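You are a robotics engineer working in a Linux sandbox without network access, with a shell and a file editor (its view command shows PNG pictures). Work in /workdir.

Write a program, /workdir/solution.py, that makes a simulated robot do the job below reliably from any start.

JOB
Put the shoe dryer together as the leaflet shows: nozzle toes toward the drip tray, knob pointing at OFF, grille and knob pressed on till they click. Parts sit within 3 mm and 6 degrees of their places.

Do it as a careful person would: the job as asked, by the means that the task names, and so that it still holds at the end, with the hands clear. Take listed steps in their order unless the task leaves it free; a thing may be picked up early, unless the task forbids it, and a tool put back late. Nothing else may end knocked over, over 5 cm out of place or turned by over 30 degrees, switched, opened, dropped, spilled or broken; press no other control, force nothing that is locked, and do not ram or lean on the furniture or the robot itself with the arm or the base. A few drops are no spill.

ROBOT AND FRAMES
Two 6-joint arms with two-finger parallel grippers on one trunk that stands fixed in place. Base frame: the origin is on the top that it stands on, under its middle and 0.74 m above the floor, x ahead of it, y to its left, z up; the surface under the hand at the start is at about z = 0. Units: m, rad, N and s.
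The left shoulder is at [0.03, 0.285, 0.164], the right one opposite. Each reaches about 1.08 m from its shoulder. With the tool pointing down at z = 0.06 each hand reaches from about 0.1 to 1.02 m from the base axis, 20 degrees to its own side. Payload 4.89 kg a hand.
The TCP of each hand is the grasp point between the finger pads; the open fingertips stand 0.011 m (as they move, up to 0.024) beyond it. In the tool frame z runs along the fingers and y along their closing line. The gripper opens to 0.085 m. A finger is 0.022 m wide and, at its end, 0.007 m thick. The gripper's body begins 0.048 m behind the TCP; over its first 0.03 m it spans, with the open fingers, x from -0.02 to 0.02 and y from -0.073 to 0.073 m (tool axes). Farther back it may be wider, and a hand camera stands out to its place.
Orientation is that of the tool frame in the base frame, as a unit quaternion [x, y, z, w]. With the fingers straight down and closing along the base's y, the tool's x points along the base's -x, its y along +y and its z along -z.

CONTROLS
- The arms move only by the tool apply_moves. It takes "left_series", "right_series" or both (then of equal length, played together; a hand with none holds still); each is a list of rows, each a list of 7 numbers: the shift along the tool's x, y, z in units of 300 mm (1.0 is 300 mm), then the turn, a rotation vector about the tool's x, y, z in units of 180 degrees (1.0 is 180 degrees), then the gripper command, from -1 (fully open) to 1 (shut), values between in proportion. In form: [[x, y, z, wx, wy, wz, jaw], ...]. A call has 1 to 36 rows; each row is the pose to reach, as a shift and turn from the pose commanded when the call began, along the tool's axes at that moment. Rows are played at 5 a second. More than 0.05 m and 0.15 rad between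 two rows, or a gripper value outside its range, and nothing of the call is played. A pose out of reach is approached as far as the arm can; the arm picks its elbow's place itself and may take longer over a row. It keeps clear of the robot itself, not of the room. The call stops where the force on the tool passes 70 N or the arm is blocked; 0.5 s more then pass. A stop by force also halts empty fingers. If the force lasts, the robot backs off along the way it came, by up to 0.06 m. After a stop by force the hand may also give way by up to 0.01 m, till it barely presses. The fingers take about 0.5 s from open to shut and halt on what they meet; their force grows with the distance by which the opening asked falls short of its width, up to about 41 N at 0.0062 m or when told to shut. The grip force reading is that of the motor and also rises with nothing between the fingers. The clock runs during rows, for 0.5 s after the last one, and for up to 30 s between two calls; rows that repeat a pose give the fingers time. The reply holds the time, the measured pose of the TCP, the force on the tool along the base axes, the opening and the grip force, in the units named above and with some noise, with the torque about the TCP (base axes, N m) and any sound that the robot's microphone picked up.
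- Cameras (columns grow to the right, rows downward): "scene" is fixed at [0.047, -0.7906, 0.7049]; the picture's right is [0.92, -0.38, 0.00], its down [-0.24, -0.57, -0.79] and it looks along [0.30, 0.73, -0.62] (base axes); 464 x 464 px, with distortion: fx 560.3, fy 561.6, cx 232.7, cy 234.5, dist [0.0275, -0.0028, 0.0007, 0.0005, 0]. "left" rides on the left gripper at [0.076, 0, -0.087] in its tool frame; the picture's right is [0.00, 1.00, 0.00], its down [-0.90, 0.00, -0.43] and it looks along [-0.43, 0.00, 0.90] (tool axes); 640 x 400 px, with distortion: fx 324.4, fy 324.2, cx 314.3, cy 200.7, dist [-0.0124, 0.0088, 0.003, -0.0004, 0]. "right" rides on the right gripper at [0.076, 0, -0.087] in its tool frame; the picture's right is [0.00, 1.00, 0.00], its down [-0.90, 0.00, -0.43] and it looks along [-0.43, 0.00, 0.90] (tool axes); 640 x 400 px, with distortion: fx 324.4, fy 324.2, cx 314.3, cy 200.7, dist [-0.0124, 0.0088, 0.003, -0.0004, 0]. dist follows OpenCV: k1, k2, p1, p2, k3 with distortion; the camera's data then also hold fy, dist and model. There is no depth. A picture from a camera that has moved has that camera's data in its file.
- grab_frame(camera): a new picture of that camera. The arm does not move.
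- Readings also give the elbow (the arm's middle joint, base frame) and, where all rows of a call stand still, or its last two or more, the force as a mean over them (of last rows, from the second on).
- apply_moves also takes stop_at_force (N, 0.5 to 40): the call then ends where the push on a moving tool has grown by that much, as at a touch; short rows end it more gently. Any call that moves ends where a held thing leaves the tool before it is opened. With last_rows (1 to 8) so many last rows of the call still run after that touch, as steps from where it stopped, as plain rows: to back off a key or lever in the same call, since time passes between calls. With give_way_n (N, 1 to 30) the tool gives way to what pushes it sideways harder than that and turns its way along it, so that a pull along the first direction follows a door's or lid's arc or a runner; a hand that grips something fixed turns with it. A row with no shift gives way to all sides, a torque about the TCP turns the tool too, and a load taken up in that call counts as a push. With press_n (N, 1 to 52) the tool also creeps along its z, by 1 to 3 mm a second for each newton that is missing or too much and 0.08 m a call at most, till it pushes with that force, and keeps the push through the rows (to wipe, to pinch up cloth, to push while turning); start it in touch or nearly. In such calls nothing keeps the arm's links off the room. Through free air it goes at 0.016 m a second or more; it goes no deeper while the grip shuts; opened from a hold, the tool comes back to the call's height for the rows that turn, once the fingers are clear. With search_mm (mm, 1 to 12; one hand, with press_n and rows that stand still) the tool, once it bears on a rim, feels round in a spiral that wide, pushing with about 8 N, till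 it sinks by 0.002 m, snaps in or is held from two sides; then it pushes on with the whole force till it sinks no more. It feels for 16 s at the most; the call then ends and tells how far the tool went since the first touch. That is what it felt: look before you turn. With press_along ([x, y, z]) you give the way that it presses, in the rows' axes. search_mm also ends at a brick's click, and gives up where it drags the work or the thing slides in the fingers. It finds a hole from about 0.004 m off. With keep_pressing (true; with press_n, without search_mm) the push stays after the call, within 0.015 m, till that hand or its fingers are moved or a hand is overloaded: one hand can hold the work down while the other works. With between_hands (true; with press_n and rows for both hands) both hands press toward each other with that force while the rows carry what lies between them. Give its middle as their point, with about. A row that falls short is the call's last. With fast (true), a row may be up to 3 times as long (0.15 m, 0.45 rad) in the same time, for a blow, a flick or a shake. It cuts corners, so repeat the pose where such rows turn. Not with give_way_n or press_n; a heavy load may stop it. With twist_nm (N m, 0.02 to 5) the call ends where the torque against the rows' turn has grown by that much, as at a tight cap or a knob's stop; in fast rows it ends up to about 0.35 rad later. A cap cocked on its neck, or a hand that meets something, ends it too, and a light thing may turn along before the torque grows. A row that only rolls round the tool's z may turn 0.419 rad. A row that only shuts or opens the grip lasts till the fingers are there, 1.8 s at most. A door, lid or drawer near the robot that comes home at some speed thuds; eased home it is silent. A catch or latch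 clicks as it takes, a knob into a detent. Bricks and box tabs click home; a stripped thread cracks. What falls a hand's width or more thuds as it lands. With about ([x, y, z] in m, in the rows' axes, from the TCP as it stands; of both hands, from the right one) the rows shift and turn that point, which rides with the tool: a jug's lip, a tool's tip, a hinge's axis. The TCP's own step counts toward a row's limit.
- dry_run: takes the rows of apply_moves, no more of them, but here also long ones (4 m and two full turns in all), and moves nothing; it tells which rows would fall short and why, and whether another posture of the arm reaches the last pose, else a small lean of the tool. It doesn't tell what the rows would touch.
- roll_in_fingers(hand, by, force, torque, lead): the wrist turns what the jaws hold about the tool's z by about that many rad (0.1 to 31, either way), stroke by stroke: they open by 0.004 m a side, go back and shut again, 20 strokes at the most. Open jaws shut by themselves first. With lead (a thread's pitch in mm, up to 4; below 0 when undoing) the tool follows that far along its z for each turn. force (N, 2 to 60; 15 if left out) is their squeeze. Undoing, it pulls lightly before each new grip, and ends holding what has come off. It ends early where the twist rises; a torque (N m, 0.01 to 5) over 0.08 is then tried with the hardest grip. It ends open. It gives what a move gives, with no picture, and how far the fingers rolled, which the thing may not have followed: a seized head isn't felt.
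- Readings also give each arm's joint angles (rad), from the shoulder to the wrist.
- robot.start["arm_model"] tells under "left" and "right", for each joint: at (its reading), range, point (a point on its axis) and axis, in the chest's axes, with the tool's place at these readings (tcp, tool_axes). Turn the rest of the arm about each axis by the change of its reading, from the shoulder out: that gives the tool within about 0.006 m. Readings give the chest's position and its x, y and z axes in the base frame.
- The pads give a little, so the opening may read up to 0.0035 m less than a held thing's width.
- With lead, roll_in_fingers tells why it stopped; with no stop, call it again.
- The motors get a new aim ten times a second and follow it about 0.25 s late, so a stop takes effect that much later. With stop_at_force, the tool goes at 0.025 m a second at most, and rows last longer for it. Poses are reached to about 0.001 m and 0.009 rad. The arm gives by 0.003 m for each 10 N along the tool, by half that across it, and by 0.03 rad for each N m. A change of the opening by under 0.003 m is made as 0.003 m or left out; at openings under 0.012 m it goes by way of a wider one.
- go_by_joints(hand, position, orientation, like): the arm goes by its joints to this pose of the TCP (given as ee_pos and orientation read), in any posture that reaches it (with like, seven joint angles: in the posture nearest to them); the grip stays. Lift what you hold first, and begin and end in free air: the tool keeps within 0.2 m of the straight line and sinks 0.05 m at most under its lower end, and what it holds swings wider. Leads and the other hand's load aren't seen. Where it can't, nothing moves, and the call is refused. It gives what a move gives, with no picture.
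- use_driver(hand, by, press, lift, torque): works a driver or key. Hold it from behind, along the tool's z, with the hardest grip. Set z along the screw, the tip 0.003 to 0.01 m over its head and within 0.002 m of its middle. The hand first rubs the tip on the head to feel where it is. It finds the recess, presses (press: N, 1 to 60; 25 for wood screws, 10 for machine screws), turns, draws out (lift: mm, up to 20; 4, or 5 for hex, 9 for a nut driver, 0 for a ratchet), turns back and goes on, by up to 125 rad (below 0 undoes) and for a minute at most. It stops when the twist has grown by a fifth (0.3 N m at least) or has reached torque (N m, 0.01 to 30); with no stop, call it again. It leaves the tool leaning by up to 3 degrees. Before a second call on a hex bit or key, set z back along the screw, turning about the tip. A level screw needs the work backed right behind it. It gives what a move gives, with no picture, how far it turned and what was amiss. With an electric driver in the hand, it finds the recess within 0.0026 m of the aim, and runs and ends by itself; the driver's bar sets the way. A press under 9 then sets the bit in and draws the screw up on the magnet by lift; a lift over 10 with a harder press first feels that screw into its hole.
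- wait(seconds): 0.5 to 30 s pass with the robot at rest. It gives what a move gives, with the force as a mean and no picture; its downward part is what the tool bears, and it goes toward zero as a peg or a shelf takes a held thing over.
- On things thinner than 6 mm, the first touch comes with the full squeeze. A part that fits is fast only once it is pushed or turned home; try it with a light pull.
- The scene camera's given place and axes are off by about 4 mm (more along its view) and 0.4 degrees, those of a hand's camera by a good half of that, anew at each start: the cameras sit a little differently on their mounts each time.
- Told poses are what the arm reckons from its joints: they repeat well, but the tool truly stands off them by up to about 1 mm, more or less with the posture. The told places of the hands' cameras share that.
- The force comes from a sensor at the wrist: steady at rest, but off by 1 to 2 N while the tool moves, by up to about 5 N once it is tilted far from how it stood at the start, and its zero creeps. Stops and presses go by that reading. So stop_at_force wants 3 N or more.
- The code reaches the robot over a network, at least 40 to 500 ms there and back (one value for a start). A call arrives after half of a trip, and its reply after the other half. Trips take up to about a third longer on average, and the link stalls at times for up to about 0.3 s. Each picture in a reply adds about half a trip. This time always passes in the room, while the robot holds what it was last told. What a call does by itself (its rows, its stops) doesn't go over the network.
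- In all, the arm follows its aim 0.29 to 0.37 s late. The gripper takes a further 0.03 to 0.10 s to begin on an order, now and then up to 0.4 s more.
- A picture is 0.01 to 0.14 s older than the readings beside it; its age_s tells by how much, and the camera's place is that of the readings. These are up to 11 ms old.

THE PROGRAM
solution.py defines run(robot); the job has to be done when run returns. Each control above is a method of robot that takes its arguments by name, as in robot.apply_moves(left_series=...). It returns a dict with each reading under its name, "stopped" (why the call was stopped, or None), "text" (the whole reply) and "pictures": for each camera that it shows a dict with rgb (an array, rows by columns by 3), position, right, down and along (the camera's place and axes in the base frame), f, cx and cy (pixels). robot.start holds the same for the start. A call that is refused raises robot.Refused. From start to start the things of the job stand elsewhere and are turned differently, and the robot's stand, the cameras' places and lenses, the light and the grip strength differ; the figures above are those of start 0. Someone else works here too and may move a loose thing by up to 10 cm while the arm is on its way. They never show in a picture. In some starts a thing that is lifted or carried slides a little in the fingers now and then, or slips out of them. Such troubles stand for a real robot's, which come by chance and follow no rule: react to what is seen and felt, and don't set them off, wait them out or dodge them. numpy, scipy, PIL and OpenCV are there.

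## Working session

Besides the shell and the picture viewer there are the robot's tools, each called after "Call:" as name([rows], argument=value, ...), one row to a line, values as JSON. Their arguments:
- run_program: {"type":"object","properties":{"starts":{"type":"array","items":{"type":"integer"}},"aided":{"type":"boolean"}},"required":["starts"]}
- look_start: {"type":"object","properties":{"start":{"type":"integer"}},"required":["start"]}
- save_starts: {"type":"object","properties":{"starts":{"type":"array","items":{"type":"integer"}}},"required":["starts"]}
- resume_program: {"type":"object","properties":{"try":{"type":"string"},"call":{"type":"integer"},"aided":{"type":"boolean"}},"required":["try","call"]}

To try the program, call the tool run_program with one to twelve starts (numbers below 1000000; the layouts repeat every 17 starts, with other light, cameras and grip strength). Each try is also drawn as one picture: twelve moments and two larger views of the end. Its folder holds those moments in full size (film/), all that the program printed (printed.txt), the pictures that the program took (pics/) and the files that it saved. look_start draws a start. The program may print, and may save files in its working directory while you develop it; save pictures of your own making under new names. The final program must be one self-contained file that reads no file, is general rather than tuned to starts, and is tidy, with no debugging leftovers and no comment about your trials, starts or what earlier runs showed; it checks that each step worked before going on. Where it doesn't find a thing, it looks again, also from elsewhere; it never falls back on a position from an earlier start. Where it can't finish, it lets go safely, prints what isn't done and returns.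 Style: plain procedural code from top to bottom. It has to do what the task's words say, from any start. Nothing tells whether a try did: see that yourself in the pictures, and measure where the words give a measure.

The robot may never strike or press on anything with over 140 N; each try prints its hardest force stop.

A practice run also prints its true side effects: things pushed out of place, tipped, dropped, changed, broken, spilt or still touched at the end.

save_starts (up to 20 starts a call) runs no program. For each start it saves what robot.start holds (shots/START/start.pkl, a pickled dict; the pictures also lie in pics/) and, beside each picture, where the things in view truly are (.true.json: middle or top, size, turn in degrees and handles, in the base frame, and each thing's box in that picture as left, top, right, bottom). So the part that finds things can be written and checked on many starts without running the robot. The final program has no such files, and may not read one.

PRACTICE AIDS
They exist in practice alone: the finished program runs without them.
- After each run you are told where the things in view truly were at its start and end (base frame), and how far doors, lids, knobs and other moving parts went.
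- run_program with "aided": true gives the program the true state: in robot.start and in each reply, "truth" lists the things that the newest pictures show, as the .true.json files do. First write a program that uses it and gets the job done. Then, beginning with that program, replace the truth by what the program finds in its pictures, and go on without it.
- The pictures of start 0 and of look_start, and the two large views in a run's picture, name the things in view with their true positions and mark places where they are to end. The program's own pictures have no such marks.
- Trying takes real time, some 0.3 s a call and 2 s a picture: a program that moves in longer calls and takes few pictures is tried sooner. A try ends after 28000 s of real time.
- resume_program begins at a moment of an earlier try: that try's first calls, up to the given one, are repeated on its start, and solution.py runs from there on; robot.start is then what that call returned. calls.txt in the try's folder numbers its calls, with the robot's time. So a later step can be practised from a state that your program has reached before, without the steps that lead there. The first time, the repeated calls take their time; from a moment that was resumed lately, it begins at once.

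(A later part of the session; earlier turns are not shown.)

```bash
cd /workdir; ls runs/014_start5 runs/014_start8; tail -3 runs/014_start5/printed.txt;  grep -h "grip \[\|PRINT\|seated\|misfit" runs/014_start11/log.txt | cut -c1-170; echo;  grep -h "grip \[\|PRINT\|seated\|misfit" runs/014_start8/log.txt | cut -c1-190; echo; grep -h "grip \[\|PRINT\|seated\|misfit" runs/014_start6/log.txt | cut -c1-190
```

```text
runs/014_start5:
calls.txt
film
film.png
log.txt
pics
printed.txt
rec.pkl
solution.py

runs/014_start8:
calls.txt
film
film.png
log.txt
pics
printed.txt
solution.py
[163] the wheel is not in the fingers
[635] The shoe dryer is put together.
[ 53  112.0]   grip [0.09, -0.21, -0.0] [-0.01, -0.0, -0.03] sup 0.93 seen 0.45 [59.4, 257.4, -0.0] yaw -1.4 tilt 0.0 TRUE [59.0, 257.0, 0.0] yaw -1.0 tilt 0
[ 70  153.4]   grip [0.09, 0.05, 0.0] [-0.0, -0.0, 0.01] sup 0.94 seen 0.59 [539.2, 291.1, -0.0] yaw -29.8 tilt 0.0 TRUE [539.0, 292.0, 0.0] yaw -30.0 tilt 0
[ 83  176.3]   seated filter [-70.1, -0.0, 22.0] yaw -180.0 tilt 0.0 sup 0.92 seen 0.71 [250.9, -136.4, 22.0] yaw -90.1 tilt 0.0 TRUE [252.0, -137.0, 22.0] yaw -90.0 tilt
[ 92  194.8]   grip [0.2, -0.03, 0.0] [0.0, -0.0, 0.0] sup 0.81 seen 0.58 [164.7, -506.0, 0.1] yaw 7.9 tilt 0.0 TRUE [165.0, -506.0, 0.0] yaw -42.0 tilt 0
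[108  224.5]   grip [-0.26, 0.06, -0.0] [0.0, 0.0, -0.0] sup 0.90 seen 0.50 [360.2, -549.7, 0.0] yaw -31.1 tilt 0.0 TRUE [360.0, -550.0, 0.0] yaw -79.0 tilt 0
[129  267.5] PRINT the knob is not in the fingers
[141  299.9]   misfit knob the knob is not in its place [70.0, -10.0, 60.0] yaw 0.0 tilt 0.0 TRUE [347.0, -323.0, 0.0] yaw 38.0 tilt 0
[149  312.5]   misfit filter None [-70.0, 0.0, 22.0] yaw 180.0 tilt 0.0 TRUE [252.0, -137.0, 22.0] yaw -90.0 tilt 0
[158  333.4]   grip [0.01, -0.01, 0.0] [3.97, 0.01, -6.95] sup 0.59 seen 1.00 [346.8, -322.1, 0.0] yaw 46.4 tilt 0.0 TRUE [347.0, -322.0, 0.0] yaw 37.0 tilt 0
[174  363.8]   grip [0.04, -0.26, -0.0] [-0.01, 0.0, -0.46] sup 1.00 seen 1.00 [389.3, -398.6, 0.0] yaw 80.9 tilt 0.0 TRUE [390.0, -399.0, 0.0] yaw 81.0 tilt 0
[188  385.8]   seated knob [69.9, -10.0, 60.0] yaw 0.0 tilt 0.0 sup 1.00 seen 1.00 [261.8, 3.9, 60.0] yaw 89.8 tilt 0.0 TRUE [262.0, 4.0, 60.0] yaw 90.0 tilt 0
[196  403.7] PRINT the grille is not in the fingers
[206  422.5]   misfit grille the grille is not in its place [0.0, 0.0, 54.0] yaw 0.0 tilt 0.0 TRUE [180.0, -355.0, 0.0] yaw -11.0 tilt 0
[214  433.7]   misfit filter None [-70.0, -0.0, 22.0] yaw 180.0 tilt 0.0 TRUE [252.0, -137.0, 22.0] yaw -90.0 tilt 0
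[214  433.7]   misfit knob None [70.0, -10.0, 60.0] yaw 0.0 tilt 0.0 TRUE [262.0, 4.0, 60.0] yaw 90.0 tilt 0
[221  447.7] PRINT the grille is not in the fingers
[231  467.5]   misfit grille the grille is not in its place [0.0, 0.0, 54.0] yaw 0.0 tilt 0.0 TRUE [180.0, -355.0, 0.0] yaw -11.0 tilt 0
[239  478.6]   misfit filter None [-70.0, 0.0, 22.0] yaw 180.0 tilt 0.0 TRUE [252.0, -137.0, 22.0] yaw -90.0 tilt 0
[239  478.6]   misfit knob None [70.0, -10.0, 60.0] yaw 0.0 tilt 0.0 TRUE [262.0, 4.0, 60.0] yaw 90.0 tilt 0
[246  492.6] PRINT the grille is not in the fingers
[256  512.8]   misfit grille the grille is not in its place [0.0, -0.0, 54.0] yaw -0.0 tilt 0.0 TRUE [180.0, -355.0, 0.0] yaw -11.0 tilt 0
[264  524.0]   misfit filter None [-70.0, 0.0, 22.0] yaw 180.0 tilt 0.0 TRUE [252.0, -137.0, 22.0] yaw -90.0 tilt 0
[264  524.0]   misfit knob None [70.0, -10.0, 60.0] yaw -0.0 tilt 0.0 TRUE [262.0, 4.0, 60.0] yaw 90.0 tilt 0
[271  537.8] PRINT the grille is not in the fingers
[281  557.5]   misfit grille the grille is not in its place [0.0, -0.0, 54.0] yaw -0.0 tilt 0.0 TRUE [180.0, -355.0, 0.0] yaw -11.0 tilt 0
[289  568.7]   misfit filter None [-70.0, 0.0, 22.0] yaw 180.0 tilt 0.0 TRUE [252.0, -137.0, 22.0] yaw -90.0 tilt 0
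[289  568.7]   misfit knob None [70.0, -10.0, 60.0] yaw -0.0 tilt 0.0 TRUE [262.0, 4.0, 60.0] yaw 90.0 tilt 0
[296  582.9] PRINT the grille is not in the fingers
[299  606.5] PRINT Not done: grille, tray, tube, tube, tube, tube, nozzle, nozzle

[ 53  109.7]   grip [-0.06, -0.09, -0.0] [-0.01, 0.0, -0.01] sup 0.95 seen 0.59 [355.6, 337.6, -0.0] yaw 153.7 tilt 0.0 TRUE [356.0, 337.0, 0.0] yaw -26.0 tilt 0
[ 66  134.7]   seated filter [-69.8, 0.0, 22.0] yaw 180.0 tilt 0.0 sup 0.76 seen 0.70 [330.0, -47.8, 22.0] yaw -13.7 tilt 0.0 TRUE [330.0, -49.0, 22.0] yaw 166.0 tilt 0
[ 75  150.6]   grip [-0.22, 0.12, -0.0] [-0.0, -0.0, 0.0] sup 0.94 seen 0.51 [222.8, -196.6, -0.0] yaw -3.0 tilt 0.0 TRUE [222.0, -197.0, 0.0] yaw 166.0 tilt 0
[ 97  191.1]   grip [0.04, -0.03, 0.0] [-0.0, -0.0, -0.13] sup 0.95 seen 1.00 [454.1, -377.6, 0.0] yaw 114.1 tilt 0.0 TRUE [454.0, -377.0, 0.0] yaw 115.0 tilt 0
[111  214.2]   seated knob [69.9, -10.0, 60.0] yaw 0.0 tilt 0.0 sup 1.00 seen 1.00 [197.1, -5.9, 60.0] yaw 166.3 tilt 0.0 TRUE [196.0, -6.0, 60.0] yaw 167.0 tilt 0
[120  233.7]   grip [-0.32, 0.02, -0.0] [0.0, 0.0, 0.0] sup 0.91 seen 0.61 [109.8, -276.6, 0.0] yaw 0.0 tilt 0.0 TRUE [109.0, -277.0, 0.0] yaw 148.0 tilt 0
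[134  255.6]   seated grille [0.0, -0.0, 54.0] yaw -120.0 tilt 0.0 sup 0.98 seen 1.00 [262.3, -31.3, 54.0] yaw 46.3 tilt 0.0 TRUE [262.0, -32.0, 54.0] yaw -166.0 tilt 0
[143  273.4]   grip [-0.06, -0.1, -0.0] [-0.0, -0.0, -0.04] sup 0.89 seen 0.31 [266.5, 362.8, 0.0] yaw 82.9 tilt 0.0 TRUE [265.0, 360.0, 0.0] yaw -97.0 tilt 0
[164  301.4]   seated tray [0.0, -89.7, 14.0] yaw -179.9 tilt 0.0 sup 0.98 seen 0.75 [284.0, 55.5, 14.0] yaw -13.6 tilt 0.0 TRUE [283.0, 55.0, 14.0] yaw 166.0 tilt 0
[173  320.1]   grip [-0.03, -0.23, -0.0] [-0.02, -0.0, -0.02] sup 0.84 seen 0.54 [368.7, 416.9, 0.0] yaw 107.2 tilt 0.0 TRUE [369.0, 417.0, 0.0] yaw -73.0 tilt 0
[186  342.0]   seated tube [120.0, -0.1, 60.0] yaw 180.0 tilt 0.0 sup 0.88 seen 1.00 [145.6, -3.1, 60.0] yaw -13.7 tilt 0.0 TRUE [146.0, -4.0, 60.0] yaw 166.0 tilt 0
[194  356.3]   grip [-0.31, -0.02, -0.0] [-0.02, 0.0, 0.03] sup 0.75 seen 0.53 [359.2, 250.4, 0.0] yaw 41.3 tilt 0.0 TRUE [359.0, 250.0, 0.0] yaw 41.0 tilt 0
[207  376.9]   seated tube [-119.9, 0.0, 60.0] yaw 179.9 tilt 0.0 sup 0.82 seen 1.00 [378.9, -59.8, 60.0] yaw -13.8 tilt 0.0 TRUE [378.0, -61.0, 60.0] yaw -14.0 tilt 0
[216  397.8]   grip [-0.01, 0.22, -0.0] [0.01, -0.0, 0.01] sup 0.63 seen 0.53 [425.7, 200.1, -0.0] yaw -5.0 tilt 0.0 TRUE [425.0, 199.0, 0.0] yaw -5.0 tilt 0
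[220  404.3]   seated tube [119.9, -0.1, 60.0] yaw -180.0 tilt 0.0 sup 0.64 seen 0.58 [146.0, -3.3, 60.0] yaw -13.7 tilt 0.0 TRUE [146.0, -4.0, 60.0] yaw 166.0 tilt 0
[222  406.4]   seated tube [120.0, -0.1, 60.0] yaw -180.0 tilt 0.0 sup 0.55 seen 0.47 [146.1, -3.3, 60.0] yaw -13.7 tilt 0.0 TRUE [146.0, -4.0, 60.0] yaw 166.0 tilt 0
[229  418.5]   seated tube [119.7, -0.0, 135.0] yaw -180.0 tilt 0.0 sup 0.64 seen 1.00 [146.6, -3.3, 135.0] yaw -13.7 tilt 0.0 TRUE [146.0, -4.0, 135.0] yaw -14.0 tilt 0
[239  443.0]   grip [-0.18, 0.03, -0.0] [0.0, 0.0, 0.0] sup 0.62 seen 0.51 [133.4, 231.0, 0.0] yaw 88.2 tilt 0.0 TRUE [132.0, 231.0, 0.0] yaw 88.0 tilt 0
[243  450.0]   seated tube [-119.9, -0.0, 60.0] yaw 180.0 tilt 0.0 sup 0.54 seen 0.57 [379.5, -60.6, 60.0] yaw -13.7 tilt 0.0 TRUE [378.0, -61.0, 60.0] yaw -14.0 tilt 0
[245  452.2]   seated tube [-119.9, 0.0, 60.0] yaw 180.0 tilt 0.0 sup 0.52 seen 0.46 [379.7, -60.6, 60.0] yaw -13.7 tilt 0.0 TRUE [378.0, -61.0, 60.0] yaw -14.0 tilt 0
[252  464.4]   seated tube [-120.1, -0.1, 135.0] yaw -0.0 tilt 0.0 sup 0.61 seen 1.00 [379.9, -60.6, 135.0] yaw 166.3 tilt 0.0 TRUE [379.0, -61.0, 135.0] yaw 166.0 tilt 0
[260  479.1]   grip [0.07, 0.12, 0.0] [0.01, -0.0, 0.01] sup 0.91 seen 0.43 [355.5, -194.6, 0.0] yaw 95.9 tilt 0.0 TRUE [355.0, -194.0, 0.0] yaw 96.0 tilt 0
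[265  490.3]   seated tube [120.0, 0.0, 135.0] yaw -180.0 tilt 0.0 sup 0.42 seen 0.53 [146.6, -3.6, 135.0] yaw -13.7 tilt 0.0 TRUE [146.0, -4.0, 135.0] yaw -14.0 tilt 0
[267  492.4]   seated tube [119.9, 0.0, 135.0] yaw -180.0 tilt 0.0 sup 0.30 seen 0.47 [146.5, -3.4, 135.0] yaw -13.7 tilt 0.0 TRUE [146.0, -4.0, 135.0] yaw -14.0 tilt 0
[267  492.4] PRINT the tube under the nozzle can't be made out

[ 53  113.1]   grip [0.08, -0.11, -0.0] [-0.0, 0.0, -0.02] sup 0.71 seen 0.59 [319.8, 310.4, 0.0] yaw 62.6 tilt 0.0 TRUE [320.0, 311.0, 0.0] yaw 63.0 tilt 0
[ 66  136.8]   seated filter [-69.9, -0.0, 22.0] yaw 0.0 tilt 0.0 sup 0.75 seen 0.71 [261.6, -20.7, 22.0] yaw -4.2 tilt 0.0 TRUE [262.0, -21.0, 22.0] yaw -4.0 tilt 0
[ 75  156.7]   grip [0.05, -0.13, -0.0] [-0.0, 0.0, -0.0] sup 0.96 seen 0.59 [37.3, -280.1, 0.0] yaw -1.2 tilt 0.0 TRUE [37.0, -280.0, 0.0] yaw -104.0 tilt 0
[ 91  189.0]   grip [0.23, -0.12, 0.0] [-0.0, -0.0, -0.0] sup 0.91 seen 0.50 [450.3, -400.6, 0.0] yaw -116.9 tilt 0.0 TRUE [450.0, -401.0, 0.0] yaw 137.0 tilt 0
[112  225.8]   grip [0.01, 0.07, -0.0] [-0.0, 0.0, -1.39] sup 1.00 seen 1.00 [344.9, -466.1, 0.0] yaw 105.1 tilt 0.0 TRUE [345.0, -465.0, 0.0] yaw 106.0 tilt 0
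[126  249.9]   seated knob [69.9, -10.0, 60.0] yaw -0.0 tilt 0.0 sup 0.99 seen 1.00 [400.8, -41.2, 60.0] yaw -4.2 tilt 0.0 TRUE [401.0, -41.0, 60.0] yaw -4.0 tilt 0
[135  269.8]   grip [0.05, -0.07, 0.0] [-0.0, 0.0, 0.0] sup 0.78 seen 0.60 [218.1, -349.0, -0.0] yaw 8.7 tilt 0.0 TRUE [218.0, -349.0, 0.0] yaw -102.0 tilt 0
[149  291.6]   seated grille [-0.0, -0.0, 54.0] yaw 30.0 tilt 0.0 sup 0.97 seen 1.00 [331.5, -25.8, 54.0] yaw 25.8 tilt 0.0 TRUE [332.0, -26.0, 54.0] yaw -85.0 tilt 0
[158  312.0]   grip [-0.1, -0.07, -0.0] [-0.0, 0.0, -0.04] sup 0.56 seen 0.31 [126.8, 218.1, 0.0] yaw 36.7 tilt 0.0 TRUE [127.0, 218.0, 0.0] yaw -143.0 tilt 0
[172  332.7]   seated tray [0.0, -90.0, 14.0] yaw -0.2 tilt 0.0 sup 0.65 seen 0.74 [325.0, -115.6, 14.0] yaw -4.3 tilt 0.0 TRUE [326.0, -115.0, 14.0] yaw 176.0 tilt 0
[180  347.1]   grip [-0.07, -0.02, -0.0] [0.0, -0.0, -0.01] sup 0.31 seen 0.53 [477.0, 91.5, 0.0] yaw -4.1 tilt 0.0 TRUE [477.0, 90.0, 0.0] yaw 176.0 tilt 0
[195  367.7]   seated tube [119.9, 0.0, 60.0] yaw 0.0 tilt 0.0 sup 0.74 seen 1.00 [451.9, -35.1, 60.0] yaw -4.2 tilt 0.0 TRUE [452.0, -35.0, 60.0] yaw 176.0 tilt 0
[204  386.5]   grip [0.02, 0.04, 0.0] [-0.01, 0.0, 0.03] sup 0.69 seen 0.54 [381.1, 236.5, 0.0] yaw 35.3 tilt 0.0 TRUE [381.0, 236.0, 0.0] yaw -145.0 tilt 0
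[217  406.6]   seated tube [-119.7, 0.0, 60.0] yaw -0.0 tilt 0.0 sup 0.66 seen 1.00 [212.1, -16.7, 60.0] yaw -4.2 tilt 0.0 TRUE [212.0, -17.0, 60.0] yaw 176.0 tilt 0
[226  426.3]   grip [-0.02, 0.25, -0.0] [0.02, -0.0, 0.02] sup 0.69 seen 0.53 [288.1, 223.5, 0.0] yaw -11.0 tilt 0.0 TRUE [288.0, 223.0, 0.0] yaw -11.0 tilt 0
[230  432.3]   seated tube [120.0, -0.0, 60.0] yaw 0.0 tilt 0.0 sup 0.60 seen 0.57 [451.6, -34.9, 60.0] yaw -4.2 tilt 0.0 TRUE [452.0, -35.0, 60.0] yaw 176.0 tilt 0
[232  434.5]   seated tube [120.0, -0.0, 60.0] yaw 0.0 tilt 0.0 sup 0.48 seen 0.47 [452.0, -35.0, 60.0] yaw -4.2 tilt 0.0 TRUE [452.0, -35.0, 60.0] yaw 176.0 tilt 0
[239  446.7]   seated tube [120.1, 0.2, 135.0] yaw 0.0 tilt 0.0 sup 0.75 seen 1.00 [452.2, -34.9, 135.0] yaw -4.2 tilt 0.0 TRUE [452.0, -35.0, 135.0] yaw -4.0 tilt 0
[248  462.9]   grip [-0.06, 0.2, -0.0] [0.01, 0.0, 0.02] sup 0.64 seen 0.54 [411.4, 383.5, 0.0] yaw 125.4 tilt 0.0 TRUE [411.0, 383.0, 0.0] yaw 125.0 tilt 0
[252  469.9]   seated tube [-120.0, 0.0, 60.0] yaw 0.0 tilt 0.0 sup 0.59 seen 0.53 [212.3, -17.3, 60.0] yaw -4.2 tilt 0.0 TRUE [212.0, -17.0, 60.0] yaw 176.0 tilt 0
[254  471.8]   seated tube [-119.9, 0.1, 60.0] yaw 0.0 tilt 0.0 sup 0.52 seen 0.46 [212.3, -16.8, 60.0] yaw -4.2 tilt 0.0 TRUE [212.0, -17.0, 60.0] yaw 176.0 tilt 0
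[261  483.9]   seated tube [-119.7, 0.2, 135.0] yaw -180.0 tilt 0.0 sup 0.79 seen 1.00 [212.3, -16.7, 135.0] yaw 175.8 tilt 0.0 TRUE [213.0, -17.0, 135.0] yaw 176.0 tilt 0
[270  512.7]   grip [0.1, 0.05, 0.0] [-0.0, -0.0, 0.01] sup 0.91 seen 0.44 [232.7, -214.4, 0.0] yaw 72.0 tilt 0.0 TRUE [233.0, -215.0, 0.0] yaw 73.0 tilt 0
[274  520.9]   seated tube [120.1, -0.1, 135.0] yaw -0.0 tilt 0.0 sup 0.52 seen 0.54 [451.3, -34.9, 135.0] yaw -4.2 tilt 0.0 TRUE [452.0, -35.0, 135.0] yaw -4.0 tilt 0
[276  522.9]   seated tube [120.0, -0.0, 135.0] yaw -0.0 tilt 0.0 sup 0.43 seen 0.46 [451.2, -35.1, 135.0] yaw -4.2 tilt 0.0 TRUE [452.0, -35.0, 135.0] yaw -4.0 tilt 0
[283  535.1]   seated nozzle [120.1, 0.1, 210.0] yaw 0.1 tilt 0.0 sup 0.85 seen 1.00 [451.4, -35.1, 210.0] yaw -4.1 tilt 0.0 TRUE [452.0, -35.0, 210.0] yaw -3.0 tilt 0
[292  554.2]   grip [0.06, -0.0, 0.0] [-0.0, -0.0, -0.0] sup 0.38 seen 0.57 [388.8, -301.0, -0.0] yaw 129.6 tilt 0.0 TRUE [389.0, -301.0, 0.0] yaw 129.0 tilt 0
[296  564.5]   seated tube [-119.9, 0.1, 135.0] yaw -180.0 tilt 0.0 sup 0.64 seen 0.58 [212.2, -17.1, 135.0] yaw 175.8 tilt 0.0 TRUE [213.0, -17.0, 135.0] yaw 176.0 tilt 0
[298  566.8]   seated tube [-119.9, 0.1, 135.0] yaw -180.0 tilt 0.0 sup 0.54 seen 0.47 [212.1, -17.1, 135.0] yaw 175.8 tilt 0.0 TRUE [213.0, -17.0, 135.0] yaw 176.0 tilt 0
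[305  578.8]   seated nozzle [-120.1, -0.1, 210.0] yaw -0.1 tilt 0.0 sup 0.93 seen 1.00 [211.8, -17.2, 210.0] yaw -4.3 tilt 0.0 TRUE [212.0, -18.0, 210.0] yaw -5.0 tilt 0
[315  606.2]   misfit filter None [-70.0, -0.0, 22.0] yaw 0.0 tilt 0.0 TRUE [262.0, -21.0, 22.0] yaw -4.0 tilt 0
[315  606.2]   misfit knob None [70.0, -10.0, 60.0] yaw 0.0 tilt 0.0 TRUE [401.0, -41.0, 60.0] yaw -4.0 tilt 0
[315  606.2]   misfit grille None [0.0, -0.0, 54.0] yaw 30.0 tilt 0.0 TRUE [332.0, -26.0, 54.0] yaw -85.0 tilt 0
[315  606.2]   misfit tray None [0.0, -90.0, 14.0] yaw -0.0 tilt 0.0 TRUE [326.0, -115.0, 14.0] yaw 176.0 tilt 0
[315  606.2]   misfit tube None [120.0, -0.0, 60.0] yaw 0.0 tilt 0.0 TRUE [452.0, -35.0, 60.0] yaw 176.0 tilt 0
[315  606.2]   misfit tube None [-119.9, 0.1, 60.0] yaw 0.0 tilt 0.0 TRUE [212.0, -17.0, 60.0] yaw 176.0 tilt 0
[315  606.2]   misfit tube None [120.0, -0.0, 135.0] yaw -0.0 tilt 0.0 TRUE [452.0, -35.0, 135.0] yaw -4.0 tilt 0
[315  606.2]   misfit tube None [-119.9, 0.1, 135.0] yaw -180.0 tilt 0.0 TRUE [212.0, -17.0, 135.0] yaw 176.0 tilt 0
[315  606.2]   misfit nozzle None [120.0, -0.0, 210.0] yaw -0.0 tilt 0.0 TRUE [452.0, -35.0, 210.0] yaw -3.0 tilt 0
[315  606.2]   misfit nozzle None [-119.9, 0.1, 210.0] yaw -0.0 tilt 0.0 TRUE [212.0, -18.0, 210.0] yaw -5.0 tilt 0
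[317  612.5] PRINT The shoe dryer is put together.
```

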